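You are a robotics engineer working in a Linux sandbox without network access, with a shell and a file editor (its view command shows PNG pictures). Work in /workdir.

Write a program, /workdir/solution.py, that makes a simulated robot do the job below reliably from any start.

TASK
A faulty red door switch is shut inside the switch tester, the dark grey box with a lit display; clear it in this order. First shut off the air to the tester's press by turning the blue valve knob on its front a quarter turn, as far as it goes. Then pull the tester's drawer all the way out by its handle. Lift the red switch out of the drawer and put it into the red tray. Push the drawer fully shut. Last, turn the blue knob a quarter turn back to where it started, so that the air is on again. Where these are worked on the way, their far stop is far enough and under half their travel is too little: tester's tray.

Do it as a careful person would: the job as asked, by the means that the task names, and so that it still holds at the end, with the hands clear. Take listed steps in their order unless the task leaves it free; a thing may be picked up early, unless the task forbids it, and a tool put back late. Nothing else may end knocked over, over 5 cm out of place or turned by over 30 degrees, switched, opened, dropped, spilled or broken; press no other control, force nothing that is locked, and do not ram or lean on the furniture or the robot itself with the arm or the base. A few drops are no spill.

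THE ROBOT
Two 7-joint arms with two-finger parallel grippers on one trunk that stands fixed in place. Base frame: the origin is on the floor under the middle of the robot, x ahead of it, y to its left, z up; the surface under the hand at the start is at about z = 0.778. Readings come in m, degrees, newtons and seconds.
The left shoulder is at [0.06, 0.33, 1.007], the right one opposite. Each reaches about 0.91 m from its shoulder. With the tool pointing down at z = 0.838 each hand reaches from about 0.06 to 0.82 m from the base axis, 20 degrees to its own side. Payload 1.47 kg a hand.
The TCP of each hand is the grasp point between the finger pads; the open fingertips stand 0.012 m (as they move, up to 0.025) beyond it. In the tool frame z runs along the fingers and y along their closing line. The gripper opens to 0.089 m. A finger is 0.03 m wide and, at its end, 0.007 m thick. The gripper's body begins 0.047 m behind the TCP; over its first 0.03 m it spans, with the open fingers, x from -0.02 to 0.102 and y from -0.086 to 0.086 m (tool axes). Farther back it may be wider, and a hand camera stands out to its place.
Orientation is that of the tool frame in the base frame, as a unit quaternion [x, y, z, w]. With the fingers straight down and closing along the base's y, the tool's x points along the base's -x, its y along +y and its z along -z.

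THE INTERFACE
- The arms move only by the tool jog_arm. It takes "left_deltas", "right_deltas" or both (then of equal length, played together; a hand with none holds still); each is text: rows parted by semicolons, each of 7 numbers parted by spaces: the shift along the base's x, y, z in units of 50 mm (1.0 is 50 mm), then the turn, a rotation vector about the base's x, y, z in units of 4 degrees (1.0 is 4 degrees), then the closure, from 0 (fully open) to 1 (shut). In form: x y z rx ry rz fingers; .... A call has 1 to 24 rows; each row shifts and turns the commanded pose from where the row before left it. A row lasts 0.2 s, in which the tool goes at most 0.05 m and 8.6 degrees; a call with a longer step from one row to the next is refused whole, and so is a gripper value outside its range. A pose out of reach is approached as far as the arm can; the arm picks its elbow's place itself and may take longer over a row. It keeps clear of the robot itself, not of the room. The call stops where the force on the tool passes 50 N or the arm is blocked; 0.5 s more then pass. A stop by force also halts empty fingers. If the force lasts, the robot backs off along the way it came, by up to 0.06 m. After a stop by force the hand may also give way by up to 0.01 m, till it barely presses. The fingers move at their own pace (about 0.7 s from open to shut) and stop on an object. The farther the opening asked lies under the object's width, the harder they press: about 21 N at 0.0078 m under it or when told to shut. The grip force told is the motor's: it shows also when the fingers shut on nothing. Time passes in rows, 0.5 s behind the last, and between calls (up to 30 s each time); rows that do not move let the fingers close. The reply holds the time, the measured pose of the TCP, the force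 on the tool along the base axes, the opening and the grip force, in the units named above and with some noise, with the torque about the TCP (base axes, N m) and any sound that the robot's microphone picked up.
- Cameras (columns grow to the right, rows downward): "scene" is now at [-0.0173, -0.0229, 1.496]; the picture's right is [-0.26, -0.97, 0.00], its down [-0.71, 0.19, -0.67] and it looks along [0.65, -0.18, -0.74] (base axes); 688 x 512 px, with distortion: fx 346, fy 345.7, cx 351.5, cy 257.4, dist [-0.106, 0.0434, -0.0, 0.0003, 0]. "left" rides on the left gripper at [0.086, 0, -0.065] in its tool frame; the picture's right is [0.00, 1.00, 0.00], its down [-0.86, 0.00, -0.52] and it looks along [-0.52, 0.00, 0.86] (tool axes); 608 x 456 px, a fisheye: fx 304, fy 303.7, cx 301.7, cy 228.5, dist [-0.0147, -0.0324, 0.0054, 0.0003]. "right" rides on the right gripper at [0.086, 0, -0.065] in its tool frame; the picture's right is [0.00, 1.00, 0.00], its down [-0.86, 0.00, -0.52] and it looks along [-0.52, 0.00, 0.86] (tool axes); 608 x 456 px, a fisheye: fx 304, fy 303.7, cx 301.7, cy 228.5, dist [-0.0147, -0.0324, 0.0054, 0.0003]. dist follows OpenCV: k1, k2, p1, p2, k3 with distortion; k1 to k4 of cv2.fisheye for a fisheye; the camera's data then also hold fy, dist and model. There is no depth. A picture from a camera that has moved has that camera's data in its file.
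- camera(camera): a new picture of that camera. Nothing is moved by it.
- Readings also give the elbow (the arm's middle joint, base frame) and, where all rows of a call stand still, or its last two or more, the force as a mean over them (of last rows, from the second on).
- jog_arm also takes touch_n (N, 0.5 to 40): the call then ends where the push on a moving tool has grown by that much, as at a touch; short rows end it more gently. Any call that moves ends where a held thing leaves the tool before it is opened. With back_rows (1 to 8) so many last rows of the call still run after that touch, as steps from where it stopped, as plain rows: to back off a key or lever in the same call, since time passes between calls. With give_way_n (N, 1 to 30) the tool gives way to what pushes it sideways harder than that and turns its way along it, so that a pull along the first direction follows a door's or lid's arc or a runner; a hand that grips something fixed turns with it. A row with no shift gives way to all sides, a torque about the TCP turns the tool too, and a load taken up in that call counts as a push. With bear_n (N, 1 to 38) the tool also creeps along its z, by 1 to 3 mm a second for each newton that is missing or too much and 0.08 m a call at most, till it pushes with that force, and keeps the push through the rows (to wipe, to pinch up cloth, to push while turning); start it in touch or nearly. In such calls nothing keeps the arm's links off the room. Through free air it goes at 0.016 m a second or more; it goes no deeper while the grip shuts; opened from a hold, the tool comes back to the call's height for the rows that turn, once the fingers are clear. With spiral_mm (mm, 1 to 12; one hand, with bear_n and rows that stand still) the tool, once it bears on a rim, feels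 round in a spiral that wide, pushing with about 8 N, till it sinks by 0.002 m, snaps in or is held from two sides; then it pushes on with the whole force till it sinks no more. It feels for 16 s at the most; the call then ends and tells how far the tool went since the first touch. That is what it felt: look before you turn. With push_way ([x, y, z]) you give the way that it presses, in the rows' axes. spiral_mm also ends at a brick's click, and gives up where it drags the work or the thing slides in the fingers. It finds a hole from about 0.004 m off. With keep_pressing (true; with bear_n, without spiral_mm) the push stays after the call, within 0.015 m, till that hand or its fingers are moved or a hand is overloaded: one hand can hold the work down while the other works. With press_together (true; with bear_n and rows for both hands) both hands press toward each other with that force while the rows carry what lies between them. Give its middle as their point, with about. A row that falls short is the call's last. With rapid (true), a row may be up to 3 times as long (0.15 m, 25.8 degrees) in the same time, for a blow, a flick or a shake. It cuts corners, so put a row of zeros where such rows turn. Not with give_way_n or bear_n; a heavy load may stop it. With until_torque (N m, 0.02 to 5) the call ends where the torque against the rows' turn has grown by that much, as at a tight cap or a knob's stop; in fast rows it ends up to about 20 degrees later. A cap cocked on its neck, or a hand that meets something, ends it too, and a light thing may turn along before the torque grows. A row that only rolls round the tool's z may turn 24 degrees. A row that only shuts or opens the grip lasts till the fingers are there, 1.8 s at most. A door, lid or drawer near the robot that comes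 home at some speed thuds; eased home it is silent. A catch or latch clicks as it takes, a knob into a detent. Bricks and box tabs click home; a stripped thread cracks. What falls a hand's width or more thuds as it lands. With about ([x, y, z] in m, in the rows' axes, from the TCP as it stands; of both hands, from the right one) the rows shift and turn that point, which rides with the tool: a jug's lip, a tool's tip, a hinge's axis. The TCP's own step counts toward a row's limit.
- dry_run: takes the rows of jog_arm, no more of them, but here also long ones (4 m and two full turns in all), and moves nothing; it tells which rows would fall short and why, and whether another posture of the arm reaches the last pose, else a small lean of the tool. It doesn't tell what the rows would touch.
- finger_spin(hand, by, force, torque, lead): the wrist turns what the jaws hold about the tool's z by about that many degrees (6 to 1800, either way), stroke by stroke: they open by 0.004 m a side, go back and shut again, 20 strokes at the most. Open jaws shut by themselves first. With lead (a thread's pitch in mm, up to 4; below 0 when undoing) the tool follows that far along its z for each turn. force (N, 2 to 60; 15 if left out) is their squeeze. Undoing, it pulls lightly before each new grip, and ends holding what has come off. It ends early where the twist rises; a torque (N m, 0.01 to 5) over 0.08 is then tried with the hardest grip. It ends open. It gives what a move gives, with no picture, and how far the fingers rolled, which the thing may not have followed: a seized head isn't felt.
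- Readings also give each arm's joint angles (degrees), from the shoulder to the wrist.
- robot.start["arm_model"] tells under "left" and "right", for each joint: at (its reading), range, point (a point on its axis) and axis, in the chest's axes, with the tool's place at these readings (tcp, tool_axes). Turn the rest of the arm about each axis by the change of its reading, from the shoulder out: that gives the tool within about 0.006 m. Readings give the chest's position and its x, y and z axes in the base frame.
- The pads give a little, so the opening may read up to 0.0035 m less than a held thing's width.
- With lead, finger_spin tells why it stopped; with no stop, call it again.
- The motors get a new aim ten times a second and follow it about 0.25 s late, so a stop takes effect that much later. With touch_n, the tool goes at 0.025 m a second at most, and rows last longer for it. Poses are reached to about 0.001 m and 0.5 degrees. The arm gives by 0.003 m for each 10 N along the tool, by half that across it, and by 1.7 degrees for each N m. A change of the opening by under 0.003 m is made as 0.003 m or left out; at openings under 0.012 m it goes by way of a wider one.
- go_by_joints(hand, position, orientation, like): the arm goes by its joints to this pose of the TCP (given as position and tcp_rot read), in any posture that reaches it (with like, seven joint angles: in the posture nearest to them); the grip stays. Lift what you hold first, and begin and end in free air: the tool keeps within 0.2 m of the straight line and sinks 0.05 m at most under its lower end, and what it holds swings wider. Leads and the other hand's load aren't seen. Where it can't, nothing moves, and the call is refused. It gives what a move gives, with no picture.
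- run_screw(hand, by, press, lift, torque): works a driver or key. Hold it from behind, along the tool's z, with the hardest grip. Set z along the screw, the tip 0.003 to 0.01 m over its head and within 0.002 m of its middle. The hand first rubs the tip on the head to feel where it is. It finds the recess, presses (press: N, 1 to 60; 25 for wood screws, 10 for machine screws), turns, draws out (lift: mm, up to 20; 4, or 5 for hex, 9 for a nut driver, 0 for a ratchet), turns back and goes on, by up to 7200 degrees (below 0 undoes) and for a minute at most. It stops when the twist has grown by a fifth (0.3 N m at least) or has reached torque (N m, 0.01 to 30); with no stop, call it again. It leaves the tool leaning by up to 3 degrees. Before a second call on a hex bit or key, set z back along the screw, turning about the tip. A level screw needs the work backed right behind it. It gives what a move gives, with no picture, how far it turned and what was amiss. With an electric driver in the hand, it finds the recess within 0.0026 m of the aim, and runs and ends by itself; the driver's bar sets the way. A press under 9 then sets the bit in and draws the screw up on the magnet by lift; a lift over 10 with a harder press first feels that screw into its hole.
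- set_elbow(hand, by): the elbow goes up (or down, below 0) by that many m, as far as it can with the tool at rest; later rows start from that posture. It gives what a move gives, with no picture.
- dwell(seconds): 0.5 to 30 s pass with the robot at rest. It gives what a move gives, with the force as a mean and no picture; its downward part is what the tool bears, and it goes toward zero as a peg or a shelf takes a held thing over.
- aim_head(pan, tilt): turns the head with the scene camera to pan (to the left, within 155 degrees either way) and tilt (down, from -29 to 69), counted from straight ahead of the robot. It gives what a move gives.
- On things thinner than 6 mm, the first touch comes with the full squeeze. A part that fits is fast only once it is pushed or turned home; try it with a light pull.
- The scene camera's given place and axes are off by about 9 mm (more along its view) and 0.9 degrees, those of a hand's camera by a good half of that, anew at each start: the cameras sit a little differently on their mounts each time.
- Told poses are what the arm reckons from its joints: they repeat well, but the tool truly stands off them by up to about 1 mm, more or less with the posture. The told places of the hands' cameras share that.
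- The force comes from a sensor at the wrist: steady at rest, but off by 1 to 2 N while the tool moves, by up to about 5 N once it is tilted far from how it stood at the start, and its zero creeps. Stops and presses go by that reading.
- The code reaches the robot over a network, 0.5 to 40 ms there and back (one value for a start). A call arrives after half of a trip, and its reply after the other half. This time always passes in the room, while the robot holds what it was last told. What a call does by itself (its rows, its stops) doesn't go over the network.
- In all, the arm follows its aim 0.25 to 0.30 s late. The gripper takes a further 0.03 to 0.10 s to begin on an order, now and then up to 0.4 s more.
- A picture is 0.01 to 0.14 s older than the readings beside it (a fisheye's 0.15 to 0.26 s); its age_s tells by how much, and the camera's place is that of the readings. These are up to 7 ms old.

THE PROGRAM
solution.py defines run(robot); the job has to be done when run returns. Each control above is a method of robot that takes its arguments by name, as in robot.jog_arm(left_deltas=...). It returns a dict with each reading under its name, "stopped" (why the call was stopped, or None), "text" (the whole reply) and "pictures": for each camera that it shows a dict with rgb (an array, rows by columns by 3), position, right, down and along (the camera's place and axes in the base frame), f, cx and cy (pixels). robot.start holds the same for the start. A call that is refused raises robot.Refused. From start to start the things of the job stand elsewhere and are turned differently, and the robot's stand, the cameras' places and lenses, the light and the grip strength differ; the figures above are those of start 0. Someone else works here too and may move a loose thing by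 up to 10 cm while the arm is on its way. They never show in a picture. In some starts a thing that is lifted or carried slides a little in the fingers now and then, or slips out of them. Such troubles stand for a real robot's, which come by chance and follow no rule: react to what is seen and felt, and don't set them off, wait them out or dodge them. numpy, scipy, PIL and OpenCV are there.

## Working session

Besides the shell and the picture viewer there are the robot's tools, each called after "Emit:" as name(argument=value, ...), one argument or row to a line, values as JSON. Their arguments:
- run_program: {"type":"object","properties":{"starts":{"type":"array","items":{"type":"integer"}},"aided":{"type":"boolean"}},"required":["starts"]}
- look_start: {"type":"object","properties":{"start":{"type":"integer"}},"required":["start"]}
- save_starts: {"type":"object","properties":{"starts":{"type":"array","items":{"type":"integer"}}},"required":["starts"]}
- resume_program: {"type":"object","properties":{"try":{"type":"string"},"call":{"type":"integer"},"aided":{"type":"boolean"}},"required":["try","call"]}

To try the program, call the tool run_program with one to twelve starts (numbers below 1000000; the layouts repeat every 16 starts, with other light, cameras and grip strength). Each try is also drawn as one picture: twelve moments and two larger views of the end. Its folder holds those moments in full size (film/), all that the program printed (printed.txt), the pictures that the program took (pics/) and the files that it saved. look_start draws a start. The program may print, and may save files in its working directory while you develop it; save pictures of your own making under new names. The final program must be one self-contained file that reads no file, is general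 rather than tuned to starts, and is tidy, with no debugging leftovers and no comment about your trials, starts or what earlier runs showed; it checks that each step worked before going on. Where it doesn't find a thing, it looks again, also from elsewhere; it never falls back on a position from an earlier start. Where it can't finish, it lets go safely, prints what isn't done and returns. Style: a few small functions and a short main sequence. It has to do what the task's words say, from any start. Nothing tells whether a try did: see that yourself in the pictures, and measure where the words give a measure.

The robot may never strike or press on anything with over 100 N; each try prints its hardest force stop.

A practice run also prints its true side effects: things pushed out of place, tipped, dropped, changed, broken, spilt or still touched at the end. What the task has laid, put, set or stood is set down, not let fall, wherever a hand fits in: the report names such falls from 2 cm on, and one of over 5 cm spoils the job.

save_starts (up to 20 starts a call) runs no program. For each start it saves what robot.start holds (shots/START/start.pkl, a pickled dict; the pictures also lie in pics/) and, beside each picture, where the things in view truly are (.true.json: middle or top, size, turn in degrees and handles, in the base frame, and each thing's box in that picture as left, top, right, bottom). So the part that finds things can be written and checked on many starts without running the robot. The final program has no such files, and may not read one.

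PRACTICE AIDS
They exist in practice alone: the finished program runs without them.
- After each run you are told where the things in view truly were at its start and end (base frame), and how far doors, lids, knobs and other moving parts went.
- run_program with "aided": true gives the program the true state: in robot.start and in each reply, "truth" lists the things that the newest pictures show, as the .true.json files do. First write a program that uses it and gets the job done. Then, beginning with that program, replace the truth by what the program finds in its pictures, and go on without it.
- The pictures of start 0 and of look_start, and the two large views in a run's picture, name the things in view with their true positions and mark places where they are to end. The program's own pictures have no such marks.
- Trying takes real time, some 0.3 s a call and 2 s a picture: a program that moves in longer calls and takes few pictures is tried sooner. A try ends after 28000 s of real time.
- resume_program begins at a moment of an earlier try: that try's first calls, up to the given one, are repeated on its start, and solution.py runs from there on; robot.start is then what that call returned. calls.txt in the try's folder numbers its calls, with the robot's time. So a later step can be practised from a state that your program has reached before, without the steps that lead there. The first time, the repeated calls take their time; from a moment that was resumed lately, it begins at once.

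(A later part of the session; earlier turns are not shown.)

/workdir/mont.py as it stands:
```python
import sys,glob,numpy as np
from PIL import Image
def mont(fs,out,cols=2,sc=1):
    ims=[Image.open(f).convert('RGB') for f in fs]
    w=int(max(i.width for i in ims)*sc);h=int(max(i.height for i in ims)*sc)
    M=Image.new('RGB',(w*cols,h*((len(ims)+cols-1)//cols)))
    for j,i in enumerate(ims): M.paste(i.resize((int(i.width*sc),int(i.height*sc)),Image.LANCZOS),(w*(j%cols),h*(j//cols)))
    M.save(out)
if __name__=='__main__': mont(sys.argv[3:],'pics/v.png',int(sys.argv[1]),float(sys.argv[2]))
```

Emit:
run_program(
  starts=[316,317,318,319,7148,33332,91011,148269,365470,512345,707079,888888],
)

```text
start 316: the program ran to its end; ended at 152 s after 89 calls; force stops 0; side effects: none; picture: runs/017_start316/film.png
truly, at the start (base frame, m): tester's air valve middle [0.758, 0.145, 0.968], turned to 90.0 degrees (shut 0.0, open 90.0); tester's tray middle [0.853, 0.247, 0.837], slid to 0.0 (shut 0.0, open 0.19); red reject tray middle [0.409, 0.416, 0.8], turned -80.0 degrees; tester's power switch middle [0.758, 0.355, 0.968], turned to 90.0 degrees (shut 0.0, open 90.0); green OK tray middle [0.58, 0.085, 0.802], turned -90.0 degrees; start button middle [0.765, 0.285, 0.968], slid to -0.0 (shut 0.0, open 0.004); rubber cover middle [0.564, 0.351, 0.791], turned -90.0 degrees; covered door switch middle [0.581, 0.351, 0.791], turned -90.0 degrees; rubber cover middle [0.609, 0.343, 0.791], turned -90.0 degrees; covered door switch middle [0.626, 0.343, 0.791], turned -90.0 degrees; count reset button middle [0.765, 0.215, 0.968], slid to -0.0 (shut 0.0, open 0.004); parts scale tare button middle [0.669, -0.125, 0.799], slid to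 -0.0 (shut 0.0, open 0.002); bare door switch middle [0.627, 0.6, 0.821], turned 91.0 degrees; bare door switch middle [0.599, 0.558, 0.788], turned -33.0 degrees; bare door switch middle [0.621, 0.621, 0.832], turned 157.0 degrees; bare door switch middle [0.685, 0.599, 0.839], turned 37.0 degrees
truly, at the end (base frame, m): tester's air valve middle [0.758, 0.145, 0.968], turned to 90.0 degrees (shut 0.0, open 90.0); tester's tray middle [0.853, 0.247, 0.837], slid to -0.0 (shut 0.0, open 0.19); red master switch middle [0.41, 0.414, 0.793], turned -89.0 degrees; red reject tray middle [0.41, 0.416, 0.8], turned -80.0 degrees; count reset button middle [0.765, 0.215, 0.968], slid to -0.0 (shut 0.0, open 0.004); start button middle [0.765, 0.285, 0.968], slid to -0.0 (shut 0.0, open 0.004); tester's power switch middle [0.758, 0.355, 0.968], turned to 90.0 degrees (shut 0.0, open 90.0); green OK tray middle [0.58, 0.085, 0.802], turned -90.0 degrees; rubber cover middle [0.564, 0.351, 0.791], turned -90.0 degrees; rubber cover middle [0.609, 0.343, 0.791], turned -90.0 degrees; covered door switch middle [0.581, 0.351, 0.791], turned -90.0 degrees; covered door switch middle [0.626, 0.343, 0.791], turned -90.0 degrees; rubber cover middle [0.393, 0.414, 0.793], turned -89.0 degrees; bare door switch middle [0.725, 0.451, 0.801], turned -74.0 degrees; bare door switch middle [0.74, 0.476, 0.811], turned -67.0 degrees; bare door switch middle [0.758, 0.448, 0.788], turned 12.0 degrees
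truly, parts that move: tester's air valve turns from 0 (shut) to 90 (open) degrees: 90 at the start, 0 to 90 on the way, 90 at the end; tester's tray slides from 0 (shut) to 190 (open) mm: 0 at the start, 0 to 190 on the way, -0 at the end; tester's power switch turns from 0 (shut) to 90 (open) degrees: 90 at the start, 90 to 90 on the way, 90 at the end; start button slides from 0 (shut) to 4 (open) mm: -0 at the start, -0 to -0 on the way, -0 at the end; count reset button slides from 0 (shut) to 4 (open) mm: -0 at the start, -0 to -0 on the way, -0 at the end; parts scale tare button slides from 0 (shut) to 2 (open) mm: -0 at the start, -0 to -0 on the way, -0 at the end; cover's boot slides from 0 (shut) to 4 (open) mm: 0 at the start, 0 to 0 on the way, 0 at the end; switch plunger slides from 0 (shut) to 8 (open) mm: 0 at the start, 0 to 0.1 on the way, 0.1 at the end

start 317: the program ran to its end; ended at 150 s after 89 calls; force stops 0; side effects: none; picture: runs/017_start317/film.png
truly, at the start (base frame, m): tester's air valve middle [0.858, 0.145, 0.968], turned to 90.0 degrees (shut 0.0, open 90.0); tester's tray middle [0.953, 0.247, 0.837], slid to 0.0 (shut 0.0, open 0.19); red reject tray middle [0.525, 0.286, 0.802], turned 167.0 degrees; rubber cover middle [0.664, 0.351, 0.791], turned -90.0 degrees; covered door switch middle [0.681, 0.351, 0.791], turned -90.0 degrees; rubber cover middle [0.709, 0.343, 0.791], turned -90.0 degrees; covered door switch middle [0.726, 0.343, 0.791], turned -90.0 degrees
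truly, at the end (base frame, m): tester's air valve middle [0.858, 0.145, 0.968], turned to 90.0 degrees (shut 0.0, open 90.0); tester's tray middle [0.953, 0.247, 0.837], slid to -0.0 (shut 0.0, open 0.19); red reject tray middle [0.525, 0.286, 0.802], turned 167.0 degrees; count reset button middle [0.865, 0.215, 0.968], slid to -0.0 (shut 0.0, open 0.004); start button middle [0.865, 0.285, 0.968], slid to -0.0 (shut 0.0, open 0.004); tester's power switch middle [0.858, 0.355, 0.968], turned to 90.0 degrees (shut 0.0, open 90.0); green OK tray middle [0.68, 0.085, 0.802], turned -90.0 degrees; rubber cover middle [0.664, 0.351, 0.791], turned -90.0 degrees; rubber cover middle [0.709, 0.343, 0.791], turned -90.0 degrees; rubber cover middle [0.521, 0.275, 0.795], turned -33.0 degrees; covered door switch middle [0.681, 0.351, 0.791], turned -90.0 degrees; covered door switch middle [0.726, 0.343, 0.791], turned -90.0 degrees; bare door switch middle [0.825, 0.451, 0.801], turned -74.0 degrees; bare door switch middle [0.858, 0.448, 0.788], turned 12.0 degrees; bare door switch middle [0.84, 0.476, 0.811], turned -67.0 degrees; bare door switch middle [0.777, 0.511, 0.8], turned 40.0 degrees
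truly, parts that move: tester's air valve turns from 0 (shut) to 90 (open) degrees: 90 at the start, -0 to 90 on the way, 90 at the end; tester's tray slides from 0 (shut) to 190 (open) mm: 0 at the start, 0 to 190 on the way, -0 at the end; start button slides from 0 (shut) to 4 (open) mm: -0 at the start, -0 to -0 on the way, -0 at the end; count reset button slides from 0 (shut) to 4 (open) mm: -0 at the start, -0 to -0 on the way, -0 at the end; tester's power switch turns from 0 (shut) to 90 (open) degrees: 90 at the start, 90 to 90 on the way, 90 at the end; cover's boot slides from 0 (shut) to 4 (open) mm: 0 at the start, 0 to 0 on the way, 0 at the end; switch plunger slides from 0 (shut) to 8 (open) mm: 0 at the start, 0 to 0.1 on the way, 0.1 at the end; tester's ram slides from 0 (shut) to 27 (open) mm: -0 at the start, -0 to -0 on the way, -0 at the end

start 318: the program ran to its end; ended at 148 s after 89 calls; force stops 0; side effects: none; picture: runs/017_start318/film.png
truly, at the start (base frame, m): tester's air valve middle [0.758, 0.045, 0.968], turned to 90.0 degrees (shut 0.0, open 90.0); tester's tray middle [0.853, 0.147, 0.837], slid to 0.0 (shut 0.0, open 0.19); red reject tray middle [0.402, -0.046, 0.8], turned 111.0 degrees; rubber cover middle [0.564, 0.251, 0.791], turned -90.0 degrees; covered door switch middle [0.581, 0.251, 0.791], turned -90.0 degrees; green OK tray middle [0.58, -0.015, 0.802], turned -90.0 degrees; rubber cover middle [0.609, 0.243, 0.791], turned -90.0 degrees; covered door switch middle [0.626, 0.243, 0.791], turned -90.0 degrees; tester's power switch middle [0.758, 0.255, 0.968], turned to 90.0 degrees (shut 0.0, open 90.0); start button middle [0.765, 0.185, 0.968], slid to -0.0 (shut 0.0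, open 0.004)
truly, at the end (base frame, m): tester's air valve middle [0.758, 0.045, 0.968], turned to 90.0 degrees (shut 0.0, open 90.0); tester's tray middle [0.853, 0.147, 0.837], slid to -0.0 (shut 0.0, open 0.19); red master switch middle [0.402, -0.048, 0.793], turned -88.0 degrees; red reject tray middle [0.402, -0.047, 0.8], turned 111.0 degrees; count reset button middle [0.765, 0.115, 0.968], slid to -0.0 (shut 0.0, open 0.004); start button middle [0.765, 0.185, 0.968], slid to -0.0 (shut 0.0, open 0.004); tester's power switch middle [0.758, 0.255, 0.968], turned to 90.0 degrees (shut 0.0, open 90.0); green OK tray middle [0.58, -0.015, 0.802], turned -90.0 degrees; rubber cover middle [0.564, 0.251, 0.791], turned -90.0 degrees; rubber cover middle [0.609, 0.243, 0.791], turned -90.0 degrees; covered door switch middle [0.581, 0.251, 0.791], turned -90.0 degrees; covered door switch middle [0.626, 0.243, 0.791], turned -90.0 degrees; rubber cover middle [0.385, -0.048, 0.793], turned -88.0 degrees; bare door switch middle [0.725, 0.351, 0.801], turned -74.0 degrees; bare door switch middle [0.74, 0.376, 0.811], turned -67.0 degrees; bare door switch middle [0.758, 0.348, 0.788], turned 12.0 degrees
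truly, parts that move: tester's air valve turns from 0 (shut) to 90 (open) degrees: 90 at the start, -0 to 90 on the way, 90 at the end; tester's tray slides from 0 (shut) to 190 (open) mm: 0 at the start, 0 to 190 on the way, -0 at the end; tester's power switch turns from 0 (shut) to 90 (open) degrees: 90 at the start, 90 to 90 on the way, 90 at the end; start button slides from 0 (shut) to 4 (open) mm: -0 at the start, -0 to -0 on the way, -0 at the end; count reset button slides from 0 (shut) to 4 (open) mm: -0 at the start, -0 to -0 on the way, -0 at the end; cover's boot slides from 0 (shut) to 4 (open) mm: 0 at the start, 0 to 0 on the way, 0 at the end; switch plunger slides from 0 (shut) to 8 (open) mm: 0 at the start, 0 to 0.1 on the way, -0 at the end; tester's ram slides from 0 (shut) to 27 (open) mm: -0 at the start, -0 to -0 on the way, -0 at the end

start 319: the program ran to its end; ended at 150 s after 90 calls; force stops 0; side effects: none; picture: runs/017_start319/film.png
truly, at the start (base frame, m): tester's air valve middle [0.758, 0.145, 0.968], turned to 90.0 degrees (shut 0.0, open 90.0); tester's tray middle [0.853, 0.248, 0.837], slid to 0.0 (shut 0.0, open 0.19); red reject tray middle [0.326, 0.081, 0.8], turned 92.0 degrees
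truly, at the end (base frame, m): tester's air valve middle [0.758, 0.145, 0.968], turned to 90.0 degrees (shut 0.0, open 90.0); tester's tray middle [0.853, 0.248, 0.837], slid to -0.0 (shut 0.0, open 0.19); red master switch middle [0.327, 0.081, 0.793], turned -89.0 degrees; red reject tray middle [0.326, 0.081, 0.8], turned 92.0 degrees; count reset button middle [0.765, 0.215, 0.968], slid to -0.0 (shut 0.0, open 0.004); start button middle [0.765, 0.285, 0.968], slid to -0.0 (shut 0.0, open 0.004); tester's power switch middle [0.758, 0.355, 0.968], turned to 90.0 degrees (shut 0.0, open 90.0); green OK tray middle [0.58, 0.085, 0.802], turned -90.0 degrees; rubber cover middle [0.564, 0.351, 0.791], turned -90.0 degrees; rubber cover middle [0.609, 0.343, 0.791], turned -90.0 degrees; covered door switch middle [0.581, 0.351, 0.791], turned -90.0 degrees; covered door switch middle [0.626, 0.343, 0.791], turned -90.0 degrees; rubber cover middle [0.31, 0.081, 0.793], turned -89.0 degrees; bare door switch middle [0.725, 0.451, 0.801], turned -74.0 degrees; bare door switch middle [0.74, 0.476, 0.811], turned -67.0 degrees; bare door switch middle [0.757, 0.448, 0.788], turned 12.0 degrees
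truly, parts that move: tester's air valve turns from 0 (shut) to 90 (open) degrees: 90 at the start, -0 to 90 on the way, 90 at the end; tester's tray slides from 0 (shut) to 190 (open) mm: 0 at the start, 0 to 190 on the way, -0 at the end; count reset button slides from 0 (shut) to 4 (open) mm: -0 at the start, -0 to -0 on the way, -0 at the end; start button slides from 0 (shut) to 4 (open) mm: -0 at the start, -0 to -0 on the way, -0 at the end; tester's power switch turns from 0 (shut) to 90 (open) degrees: 90 at the start, 90 to 90 on the way, 90 at the end; cover's boot slides from 0 (shut) to 4 (open) mm: 0 at the start, 0 to 0 on the way, 0 at the end; switch plunger slides from 0 (shut) to 8 (open) mm: 0 at the start, 0 to 0.1 on the way, -0 at the end; tester's ram slides from 0 (shut) to 27 (open) mm: -0 at the start, -0 to -0 on the way, -0 at the end

start 7148: the program ran to its end; ended at 150 s after 89 calls; force stops 0; side effects: none; picture: runs/017_start7148/film.png
truly, at the start (base frame, m): tester's air valve middle [0.758, 0.145, 0.968], turned to 90.0 degrees (shut 0.0, open 90.0); tester's tray middle [0.853, 0.248, 0.837], slid to 0.0 (shut 0.0, open 0.19); red reject tray middle [0.409, 0.416, 0.8], turned -80.0 degrees; green OK tray middle [0.58, 0.085, 0.802], turned -90.0 degrees; rubber cover middle [0.564, 0.351, 0.791], turned -90.0 degrees
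truly, at the end (base frame, m): tester's air valve middle [0.758, 0.145, 0.968], turned to 90.0 degrees (shut 0.0, open 90.0); tester's tray middle [0.853, 0.248, 0.837], slid to -0.0 (shut 0.0, open 0.19); red master switch middle [0.405, 0.416, 0.793], turned -89.0 degrees; red reject tray middle [0.41, 0.416, 0.8], turned -80.0 degrees; count reset button middle [0.765, 0.215, 0.968], slid to -0.0 (shut 0.0, open 0.004); start button middle [0.765, 0.285, 0.968], slid to -0.0 (shut 0.0, open 0.004); tester's power switch middle [0.758, 0.355, 0.968], turned to 90.0 degrees (shut 0.0, open 90.0); green OK tray middle [0.58, 0.085, 0.802], turned -90.0 degrees; rubber cover middle [0.609, 0.343, 0.791], turned -90.0 degrees; rubber cover middle [0.564, 0.351, 0.791], turned -90.0 degrees; covered door switch middle [0.581, 0.351, 0.791], turned -90.0 degrees; covered door switch middle [0.626, 0.343, 0.791], turned -90.0 degrees; rubber cover middle [0.388, 0.415, 0.793], turned -89.0 degrees; bare door switch middle [0.725, 0.451, 0.801], turned -74.0 degrees; bare door switch middle [0.74, 0.476, 0.811], turned -67.0 degrees; bare door switch middle [0.757, 0.448, 0.788], turned 12.0 degrees
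truly, parts that move: tester's air valve turns from 0 (shut) to 90 (open) degrees: 90 at the start, -0 to 90 on the way, 90 at the end; tester's tray slides from 0 (shut) to 190 (open) mm: 0 at the start, 0 to 190 on the way, -0 at the end; count reset button slides from 0 (shut) to 4 (open) mm: -0 at the start, -0 to -0 on the way, -0 at the end; start button slides from 0 (shut) to 4 (open) mm: -0 at the start, -0 to -0 on the way, -0 at the end; tester's power switch turns from 0 (shut) to 90 (open) degrees: 90 at the start, 90 to 90 on the way, 90 at the end; cover's boot slides from 0 (shut) to 4 (open) mm: 0 at the start, 0 to 0 on the way, 0 at the end; switch plunger slides from 0 (shut) to 8 (open) mm: 0 at the start, 0 to 0.1 on the way, 0.1 at the end; tester's ram slides from 0 (shut) to 27 (open) mm: -0 at the start, -0 to -0 on the way, -0 at the end

start 33332: the program ran to its end; ended at 154 s after 91 calls; force stops 0; side effects: none; picture: runs/017_start33332/film.png
truly, at the start (base frame, m): tester's air valve middle [0.908, 0.095, 0.968], turned to 90.0 degrees (shut 0.0, open 90.0); tester's tray middle [1.003, 0.197, 0.837], slid to 0.0 (shut 0.0, open 0.19); red reject tray middle [0.457, 0.169, 0.8], turned 41.0 degrees
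truly, at the end (base frame, m): tester's air valve middle [0.908, 0.095, 0.968], turned to 90.0 degrees (shut 0.0, open 90.0); tester's tray middle [1.003, 0.197, 0.837], slid to -0.0 (shut 0.0, open 0.19); red master switch middle [0.455, 0.171, 0.793], turned -118.0 degrees; red reject tray middle [0.458, 0.168, 0.8], turned 41.0 degrees; count reset button middle [0.915, 0.165, 0.968], slid to -0.0 (shut 0.0, open 0.004); start button middle [0.915, 0.235, 0.968], slid to -0.0 (shut 0.0, open 0.004); tester's power switch middle [0.908, 0.305, 0.968], turned to 90.0 degrees (shut 0.0, open 90.0); green OK tray middle [0.73, 0.035, 0.802], turned -90.0 degrees; rubber cover middle [0.714, 0.301, 0.791], turned -90.0 degrees; rubber cover middle [0.759, 0.293, 0.791], turned -90.0 degrees; covered door switch middle [0.731, 0.301, 0.791], turned -90.0 degrees; covered door switch middle [0.776, 0.293, 0.791], turned -90.0 degrees; rubber cover middle [0.44, 0.179, 0.793], turned -118.0 degrees; bare door switch middle [0.875, 0.401, 0.801], turned -74.0 degrees; bare door switch middle [0.89, 0.426, 0.811], turned -67.0 degrees; bare door switch middle [0.908, 0.398, 0.788], turned 12.0 degrees
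truly, parts that move: tester's air valve turns from 0 (shut) to 90 (open) degrees: 90 at the start, -0 to 90 on the way, 90 at the end; tester's tray slides from 0 (shut) to 190 (open) mm: 0 at the start, 0 to 190 on the way, -0 at the end; start button slides from 0 (shut) to 4 (open) mm: -0 at the start, -0 to -0 on the way, -0 at the end; count reset button slides from 0 (shut) to 4 (open) mm: -0 at the start, -0 to -0 on the way, -0 at the end; tester's power switch turns from 0 (shut) to 90 (open) degrees: 90 at the start, 90 to 90 on the way, 90 at the end; cover's boot slides from 0 (shut) to 4 (open) mm: 0 at the start, 0 to 0 on the way, 0 at the end; switch plunger slides from 0 (shut) to 8 (open) mm: 0 at the start, 0 to 0.1 on the way, 0.1 at the end; tester's ram slides from 0 (shut) to 27 (open) mm: -0 at the start, -0 to -0 on the way, -0 at the end

start 91011: the program ran to its end; ended at 148 s after 90 calls; force stops 0; side effects: none; picture: runs/017_start91011/film.png
truly, at the start (base frame, m): tester's air valve middle [0.808, 0.095, 0.968], turned to 90.0 degrees (shut 0.0, open 90.0); tester's tray middle [0.903, 0.197, 0.837], slid to 0.0 (shut 0.0, open 0.19); red reject tray middle [0.424, 0.307, 0.8], turned 121.0 degrees; green OK tray middle [0.63, 0.035, 0.802], turned -90.0 degrees; count reset button middle [0.815, 0.165, 0.968], slid to -0.0 (shut 0.0, open 0.004); parts scale tare button middle [0.719, -0.175, 0.799], slid to -0.0 (shut 0.0, open 0.002); rubber cover middle [0.614, 0.301, 0.791], turned -90.0 degrees
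truly, at the end (base frame, m): tester's air valve middle [0.808, 0.095, 0.968], turned to 90.0 degrees (shut 0.0, open 90.0); tester's tray middle [0.903, 0.197, 0.837], slid to 0.0 (shut 0.0, open 0.19); red master switch middle [0.426, 0.307, 0.791], turned -78.0 degrees; red reject tray middle [0.425, 0.307, 0.8], turned 121.0 degrees; count reset button middle [0.815, 0.165, 0.968], slid to -0.0 (shut 0.0, open 0.004); start button middle [0.815, 0.235, 0.968], slid to -0.0 (shut 0.0, open 0.004); tester's power switch middle [0.808, 0.305, 0.968], turned to 90.0 degrees (shut 0.0, open 90.0); green OK tray middle [0.63, 0.035, 0.802], turned -90.0 degrees; rubber cover middle [0.614, 0.301, 0.791], turned -90.0 degrees; rubber cover middle [0.659, 0.293, 0.791], turned -90.0 degrees; covered door switch middle [0.631, 0.301, 0.791], turned -90.0 degrees; covered door switch middle [0.676, 0.293, 0.791], turned -90.0 degrees; rubber cover middle [0.41, 0.303, 0.794], turned -78.0 degrees; bare door switch middle [0.775, 0.401, 0.801], turned -74.0 degrees; bare door switch middle [0.79, 0.426, 0.811], turned -67.0 degrees; bare door switch middle [0.808, 0.398, 0.788], turned 12.0 degrees
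truly, parts that move: tester's air valve turns from 0 (shut) to 90 (open) degrees: 90 at the start, -0 to 90 on the way, 90 at the end; tester's tray slides from 0 (shut) to 190 (open) mm: 0 at the start, 0 to 190 on the way, 0 at the end; count reset button slides from 0 (shut) to 4 (open) mm: -0 at the start, -0 to -0 on the way, -0 at the end; parts scale tare button slides from 0 (shut) to 2 (open) mm: -0 at the start, -0 to -0 on the way, -0 at the end; start button slides from 0 (shut) to 4 (open) mm: -0 at the start, -0 to -0 on the way, -0 at the end; tester's power switch turns from 0 (shut) to 90 (open) degrees: 90 at the start, 90 to 90 on the way, 90 at the end; cover's boot slides from 0 (shut) to 4 (open) mm: 0 at the start, 0 to 0 on the way, 0 at the end; switch plunger slides from 0 (shut) to 8 (open) mm: 0 at the start, 0 to 0.1 on the way, 0.1 at the end

start 148269: the program ran to its end; ended at 149 s after 89 calls; force stops 0; side effects: none; picture: runs/017_start148269/film.png
truly, at the start (base frame, m): tester's air valve middle [0.858, 0.145, 0.968], turned to 90.0 degrees (shut 0.0, open 90.0); tester's tray middle [0.953, 0.248, 0.837], slid to 0.0 (shut 0.0, open 0.19); red reject tray middle [0.525, 0.286, 0.802], turned 167.0 degrees
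truly, at the end (base frame, m): tester's air valve middle [0.858, 0.145, 0.968], turned to 90.0 degrees (shut 0.0, open 90.0); tester's tray middle [0.953, 0.248, 0.837], slid to -0.0 (shut 0.0, open 0.19); red reject tray middle [0.525, 0.286, 0.802], turned 167.0 degrees; count reset button middle [0.865, 0.215, 0.968], slid to -0.0 (shut 0.0, open 0.004); start button middle [0.865, 0.285, 0.968], slid to -0.0 (shut 0.0, open 0.004); tester's power switch middle [0.858, 0.355, 0.968], turned to 90.0 degrees (shut 0.0, open 90.0); green OK tray middle [0.68, 0.085, 0.802], turned -90.0 degrees; rubber cover middle [0.664, 0.351, 0.791], turned -90.0 degrees; rubber cover middle [0.709, 0.343, 0.791], turned -90.0 degrees; rubber cover middle [0.518, 0.274, 0.795], turned -32.0 degrees; covered door switch middle [0.681, 0.351, 0.791], turned -90.0 degrees; covered door switch middle [0.726, 0.343, 0.791], turned -90.0 degrees; bare door switch middle [0.825, 0.451, 0.801], turned -74.0 degrees; bare door switch middle [0.84, 0.476, 0.811], turned -67.0 degrees; bare door switch middle [0.857, 0.448, 0.788], turned 12.0 degrees; bare door switch middle [0.777, 0.511, 0.8], turned 40.0 degrees
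truly, parts that move: tester's air valve turns from 0 (shut) to 90 (open) degrees: 90 at the start, 0 to 90 on the way, 90 at the end; tester's tray slides from 0 (shut) to 190 (open) mm: 0 at the start, 0 to 190 on the way, -0 at the end; start button slides from 0 (shut) to 4 (open) mm: -0 at the start, -0 to -0 on the way, -0 at the end; count reset button slides from 0 (shut) to 4 (open) mm: -0 at the start, -0 to -0 on the way, -0 at the end; tester's power switch turns from 0 (shut) to 90 (open) degrees: 90 at the start, 90 to 90 on the way, 90 at the end; cover's boot slides from 0 (shut) to 4 (open) mm: 0 at the start, 0 to 0 on the way, 0 at the end; switch plunger slides from 0 (shut) to 8 (open) mm: 0 at the start, 0 to 0.1 on the way, 0.1 at the end; tester's ram slides from 0 (shut) to 27 (open) mm: -0 at the start, -0 to -0 on the way, -0 at the end

start 365470: the program ran to its end; ended at 151 s after 89 calls; force stops 0; side effects: none; picture: runs/017_start365470/film.png
truly, at the start (base frame, m): tester's air valve middle [0.758, 0.045, 0.968], turned to 90.0 degrees (shut 0.0, open 90.0); tester's tray middle [0.853, 0.147, 0.837], slid to 0.0 (shut 0.0, open 0.19); red reject tray middle [0.402, -0.046, 0.8], turned 111.0 degrees; rubber cover middle [0.564, 0.251, 0.791], turned -90.0 degrees; covered door switch middle [0.581, 0.251, 0.791], turned -90.0 degrees; green OK tray middle [0.58, -0.015, 0.802], turned -90.0 degrees; rubber cover middle [0.609, 0.243, 0.791], turned -90.0 degrees; covered door switch middle [0.626, 0.243, 0.791], turned -90.0 degrees; tester's power switch middle [0.758, 0.255, 0.968], turned to 90.0 degrees (shut 0.0, open 90.0); start button middle [0.765, 0.185, 0.968], slid to -0.0 (shut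 0.0, open 0.004); count reset button middle [0.765, 0.115, 0.968], slid to -0.0 (shut 0.0, open 0.004); bare door switch middle [0.599, 0.458, 0.788], turned -33.0 degrees; bare door switch middle [0.627, 0.5, 0.821], turned 91.0 degrees; bare door switch middle [0.555, 0.531, 0.798], turned -52.0 degrees; bare door switch middle [0.598, 0.499, 0.805], turned -63.0 degrees; bare door switch middle [0.642, 0.466, 0.803], turned 83.0 degrees
truly, at the end (base frame, m): tester's air valve middle [0.758, 0.045, 0.968], turned to 90.0 degrees (shut 0.0, open 90.0); tester's tray middle [0.853, 0.147, 0.837], slid to -0.0 (shut 0.0, open 0.19); red master switch middle [0.405, -0.048, 0.791], turned -88.0 degrees; red reject tray middle [0.402, -0.046, 0.8], turned 111.0 degrees; count reset button middle [0.765, 0.115, 0.968], slid to -0.0 (shut 0.0, open 0.004); start button middle [0.765, 0.185, 0.968], slid to -0.0 (shut 0.0, open 0.004); tester's power switch middle [0.758, 0.255, 0.968], turned to 90.0 degrees (shut 0.0, open 90.0); green OK tray middle [0.58, -0.015, 0.802], turned -90.0 degrees; rubber cover middle [0.564, 0.251, 0.791], turned -90.0 degrees; rubber cover middle [0.609, 0.243, 0.791], turned -90.0 degrees; covered door switch middle [0.581, 0.251, 0.791], turned -90.0 degrees; covered door switch middle [0.626, 0.243, 0.791], turned -90.0 degrees; rubber cover middle [0.388, -0.049, 0.794], turned -88.0 degrees; bare door switch middle [0.725, 0.351, 0.801], turned -74.0 degrees; bare door switch middle [0.758, 0.348, 0.788], turned 12.0 degrees; bare door switch middle [0.677, 0.411, 0.8], turned 40.0 degrees
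truly, parts that move: tester's air valve turns from 0 (shut) to 90 (open) degrees: 90 at the start, -0 to 90 on the way, 90 at the end; tester's tray slides from 0 (shut) to 190 (open) mm: 0 at the start, 0 to 190 on the way, -0 at the end; tester's power switch turns from 0 (shut) to 90 (open) degrees: 90 at the start, 90 to 90 on the way, 90 at the end; start button slides from 0 (shut) to 4 (open) mm: -0 at the start, -0 to -0 on the way, -0 at the end; count reset button slides from 0 (shut) to 4 (open) mm: -0 at the start, -0 to -0 on the way, -0 at the end; parts scale tare button slides from 0 (shut) to 2 (open) mm: -0 at the start, -0 to -0 on the way, -0 at the end; cover's boot slides from 0 (shut) to 4 (open) mm: 0 at the start, 0 to 0 on the way, 0 at the end; switch plunger slides from 0 (shut) to 8 (open) mm: 0 at the start, 0 to 0.1 on the way, -0 at the end

start 512345: the program ran to its end; ended at 150 s after 90 calls; force stops 0; side effects: none; picture: runs/017_start512345/film.png
truly, at the start (base frame, m): tester's air valve middle [0.758, -0.255, 0.968], turned to 90.0 degrees (shut 0.0, open 90.0); tester's tray middle [0.853, -0.153, 0.837], slid to 0.0 (shut 0.0, open 0.19); red reject tray middle [0.369, -0.187, 0.8], turned 137.0 degrees; green OK tray middle [0.58, -0.315, 0.802], turned -90.0 degrees; rubber cover middle [0.564, -0.049, 0.791], turned -90.0 degrees; bare door switch middle [0.554, 0.231, 0.798], turned -52.0 degrees; covered door switch middle [0.581, -0.049, 0.791], turned -90.0 degrees; tester's power switch middle [0.758, -0.045, 0.968], turned to 90.0 degrees (shut 0.0, open 90.0); bare door switch middle [0.621, 0.221, 0.832], turned 157.0 degrees; bare door switch middle [0.599, 0.158, 0.788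], turned -33.0 degrees; bare door switch middle [0.627, 0.2, 0.821], turned 91.0 degrees; bare door switch middle [0.598, 0.199, 0.805], turned -63.0 degrees; bare door switch middle [0.622, 0.213, 0.811], turned -64.0 degrees
truly, at the end (base frame, m): tester's air valve middle [0.758, -0.255, 0.968], turned to 90.0 degrees (shut 0.0, open 90.0); tester's tray middle [0.853, -0.153, 0.837], slid to -0.0 (shut 0.0, open 0.19); red master switch middle [0.373, -0.185, 0.793], turned -63.0 degrees; red reject tray middle [0.369, -0.187, 0.8], turned 137.0 degrees; count reset button middle [0.765, -0.185, 0.968], slid to -0.0 (shut 0.0, open 0.004); start button middle [0.765, -0.115, 0.968], slid to -0.0 (shut 0.0, open 0.004); tester's power switch middle [0.758, -0.045, 0.968], turned to 90.0 degrees (shut 0.0, open 90.0); green OK tray middle [0.58, -0.315, 0.802], turned -90.0 degrees; rubber cover middle [0.564, -0.049, 0.791], turned -90.0 degrees; rubber cover middle [0.609, -0.057, 0.791], turned -90.0 degrees; covered door switch middle [0.581, -0.049, 0.791], turned -90.0 degrees; covered door switch middle [0.626, -0.057, 0.791], turned -90.0 degrees; cover's boot middle [0.599, -0.043, 0.791], slid to 0.0 (shut 0.0, open 0.004); cover's boot middle [0.554, -0.035, 0.791], slid to 0.0 (shut 0.0, open 0.004); rubber cover middle [0.358, -0.192, 0.793], turned -63.0 degrees; bare door switch middle [0.725, 0.051, 0.801], turned -74.0 degrees
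truly, parts that move: tester's air valve turns from 0 (shut) to 90 (open) degrees: 90 at the start, -0 to 90 on the way, 90 at the end; tester's tray slides from 0 (shut) to 190 (open) mm: 0 at the start, 0 to 190 on the way, -0 at the end; tester's power switch turns from 0 (shut) to 90 (open) degrees: 90 at the start, 90 to 90 on the way, 90 at the end; start button slides from 0 (shut) to 4 (open) mm: -0 at the start, -0 to -0 on the way, -0 at the end; count reset button slides from 0 (shut) to 4 (open) mm: -0 at the start, -0 to -0 on the way, -0 at the end; cover's boot slides from 0 (shut) to 4 (open) mm: 0 at the start, 0 to 0 on the way, 0 at the end; switch plunger slides from 0 (shut) to 8 (open) mm: 0 at the start, 0 to 0.1 on the way, -0 at the end; tester's ram slides from 0 (shut) to 27 (open) mm: -0 at the start, -0 to -0 on the way, -0 at the end

start 707079: the program ran to its end; ended at 148 s after 89 calls; force stops 0; side effects: none; picture: runs/017_start707079/film.png
truly, at the start (base frame, m): tester's air valve middle [0.808, 0.195, 0.968], turned to 90.0 degrees (shut 0.0, open 90.0); tester's tray middle [0.903, 0.297, 0.837], slid to 0.0 (shut 0.0, open 0.19); red reject tray middle [0.404, 0.077, 0.8], turned 95.0 degrees; green OK tray middle [0.63, 0.135, 0.802], turned -90.0 degrees
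truly, at the end (base frame, m): tester's air valve middle [0.808, 0.195, 0.968], turned to 90.0 degrees (shut 0.0, open 90.0); tester's tray middle [0.903, 0.297, 0.837], slid to -0.0 (shut 0.0, open 0.19); red master switch middle [0.404, 0.076, 0.793], turned -89.0 degrees; red reject tray middle [0.405, 0.077, 0.8], turned 95.0 degrees; count reset button middle [0.815, 0.265, 0.968], slid to -0.0 (shut 0.0, open 0.004); start button middle [0.815, 0.335, 0.968], slid to -0.0 (shut 0.0, open 0.004); tester's power switch middle [0.808, 0.405, 0.968], turned to 90.0 degrees (shut 0.0, open 90.0); green OK tray middle [0.63, 0.135, 0.802], turned -90.0 degrees; rubber cover middle [0.614, 0.401, 0.791], turned -90.0 degrees; rubber cover middle [0.659, 0.393, 0.791], turned -90.0 degrees; covered door switch middle [0.631, 0.401, 0.791], turned -90.0 degrees; covered door switch middle [0.676, 0.393, 0.791], turned -90.0 degrees; rubber cover middle [0.387, 0.076, 0.793], turned -89.0 degrees; bare door switch middle [0.775, 0.501, 0.801], turned -74.0 degrees; bare door switch middle [0.79, 0.526, 0.811], turned -67.0 degrees; bare door switch middle [0.808, 0.498, 0.788], turned 12.0 degrees
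truly, parts that move: tester's air valve turns from 0 (shut) to 90 (open) degrees: 90 at the start, -0 to 90 on the way, 90 at the end; tester's tray slides from 0 (shut) to 190 (open) mm: 0 at the start, 0 to 190 on the way, -0 at the end; count reset button slides from 0 (shut) to 4 (open) mm: -0 at the start, -0 to -0 on the way, -0 at the end; start button slides from 0 (shut) to 4 (open) mm: -0 at the start, -0 to -0 on the way, -0 at the end; tester's power switch turns from 0 (shut) to 90 (open) degrees: 90 at the start, 90 to 90 on the way, 90 at the end; cover's boot slides from 0 (shut) to 4 (open) mm: 0 at the start, 0 to 0 on the way, 0 at the end; switch plunger slides from 0 (shut) to 8 (open) mm: 0 at the start, 0 to 0.1 on the way, -0 at the end; tester's ram slides from 0 (shut) to 27 (open) mm: -0 at the start, -0 to -0 on the way, -0 at the end

start 888888: the program ran to its end; ended at 153 s after 89 calls; force stops 0; side effects: none; picture: runs/017_start888888/film.png
truly, at the start (base frame, m): tester's air valve middle [0.758, 0.045, 0.968], turned to 90.0 degrees (shut 0.0, open 90.0); tester's tray middle [0.853, 0.147, 0.837], slid to 0.0 (shut 0.0, open 0.19); red reject tray middle [0.379, 0.066, 0.8], turned -170.0 degrees
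truly, at the end (base frame, m): tester's air valve middle [0.758, 0.045, 0.968], turned to 90.0 degrees (shut 0.0, open 90.0); tester's tray middle [0.853, 0.147, 0.837], slid to -0.0 (shut 0.0, open 0.19); red master switch middle [0.383, 0.058, 0.791], turned -150.0 degrees; red reject tray middle [0.38, 0.065, 0.8], turned -170.0 degrees; count reset button middle [0.765, 0.115, 0.968], slid to -0.0 (shut 0.0, open 0.004); start button middle [0.765, 0.185, 0.968], slid to -0.0 (shut 0.0, open 0.004); tester's power switch middle [0.758, 0.255, 0.968], turned to 90.0 degrees (shut 0.0, open 90.0); green OK tray middle [0.58, -0.015, 0.802], turned -90.0 degrees; rubber cover middle [0.564, 0.251, 0.791], turned -90.0 degrees; rubber cover middle [0.609, 0.243, 0.791], turned -90.0 degrees; covered door switch middle [0.581, 0.251, 0.791], turned -90.0 degrees; covered door switch middle [0.626, 0.243, 0.791], turned -90.0 degrees; rubber cover middle [0.375, 0.073, 0.794], turned -150.0 degrees; bare door switch middle [0.725, 0.351, 0.801], turned -74.0 degrees; bare door switch middle [0.758, 0.348, 0.788], turned 12.0 degrees; bare door switch middle [0.677, 0.411, 0.8], turned 40.0 degrees
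truly, parts that move: tester's air valve turns from 0 (shut) to 90 (open) degrees: 90 at the start, -0 to 90 on the way, 90 at the end; tester's tray slides from 0 (shut) to 190 (open) mm: 0 at the start, 0 to 190 on the way, -0 at the end; start button slides from 0 (shut) to 4 (open) mm: -0 at the start, -0 to -0 on the way, -0 at the end; count reset button slides from 0 (shut) to 4 (open) mm: -0 at the start, -0 to -0 on the way, -0 at the end; tester's power switch turns from 0 (shut) to 90 (open) degrees: 90 at the start, 90 to 90 on the way, 90 at the end; cover's boot slides from 0 (shut) to 4 (open) mm: 0 at the start, 0 to 0 on the way, 0 at the end; switch plunger slides from 0 (shut) to 8 (open) mm: 0 at the start, 0 to 0.1 on the way, 0.1 at the end; tester's ram slides from 0 (shut) to 27 (open) mm: -0 at the start, -0 to -0 on the way, -0 at the end
```

```bash
cd /workdir && ls runs/017_start317/pics/*.png | tr '\n' ' '; echo; A=$(ls runs/017_start317/pics/*_left.png | tail -2); B=$(ls runs/017_start148269/pics/*_left.png | tail -2); python3 mont.py 2 1 $A $B; cat runs/017_*/printed.txt | wc -c; cmp solution.py runs/017_start317/solution.py && cmp solution.py runs/016_start304/solution.py && echo same; grep -n -i -E "open\(|truth|debug|start [0-9]|trial" solution.py
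```

```text
runs/017_start317/pics/000_left.png runs/017_start317/pics/000_right.png runs/017_start317/pics/000_scene.png runs/017_start317/pics/008_scene.png runs/017_start317/pics/013_left.png runs/017_start317/pics/017_left.png runs/017_start317/pics/020_left.png runs/017_start317/pics/024_left.png runs/017_start317/pics/036_left.png runs/017_start317/pics/052_left.png runs/017_start317/pics/056_left.png runs/017_start317/pics/070_left.png runs/017_start317/pics/074_left.png runs/017_start317/pics/082_left.png runs/017_start317/pics/107_left.png 
0
same
```

View /workdir/pics/v.png

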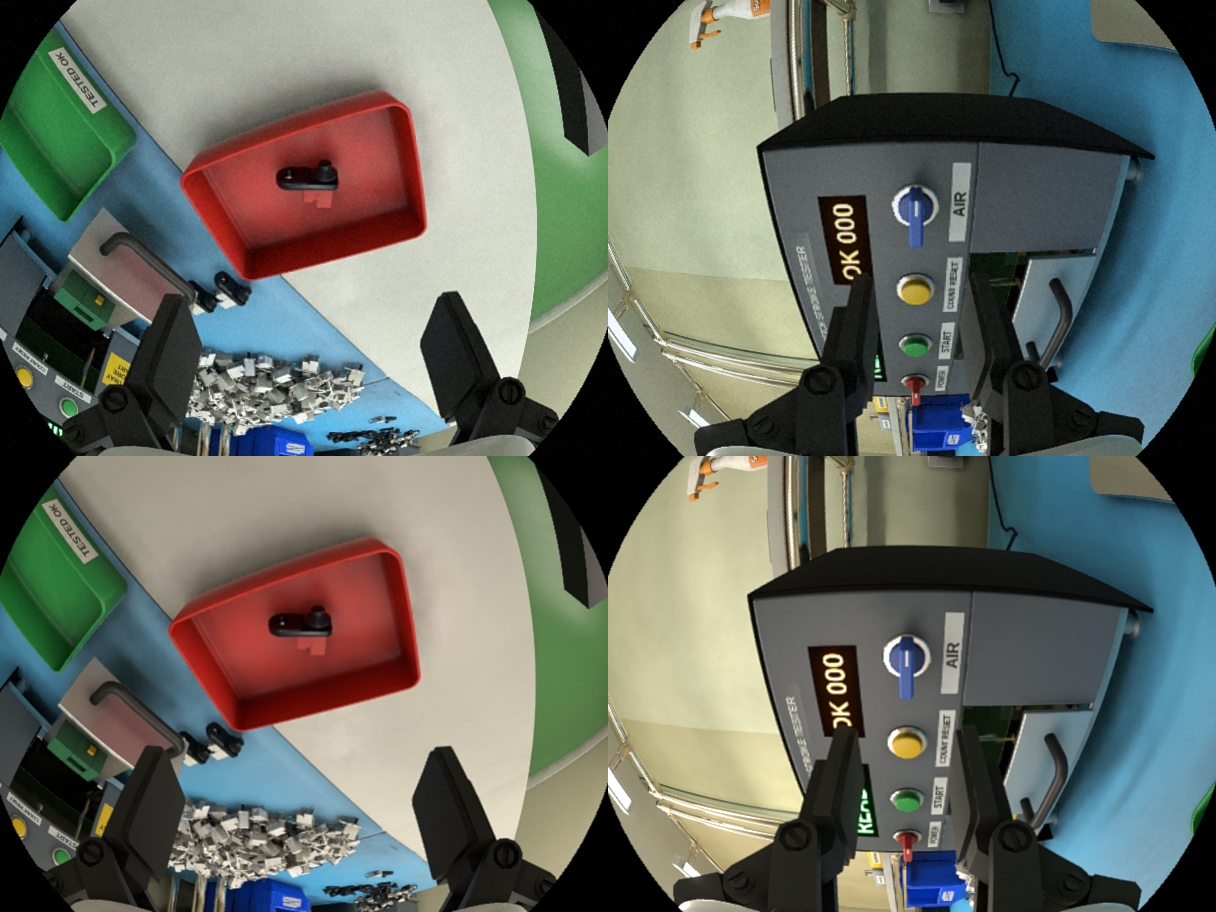

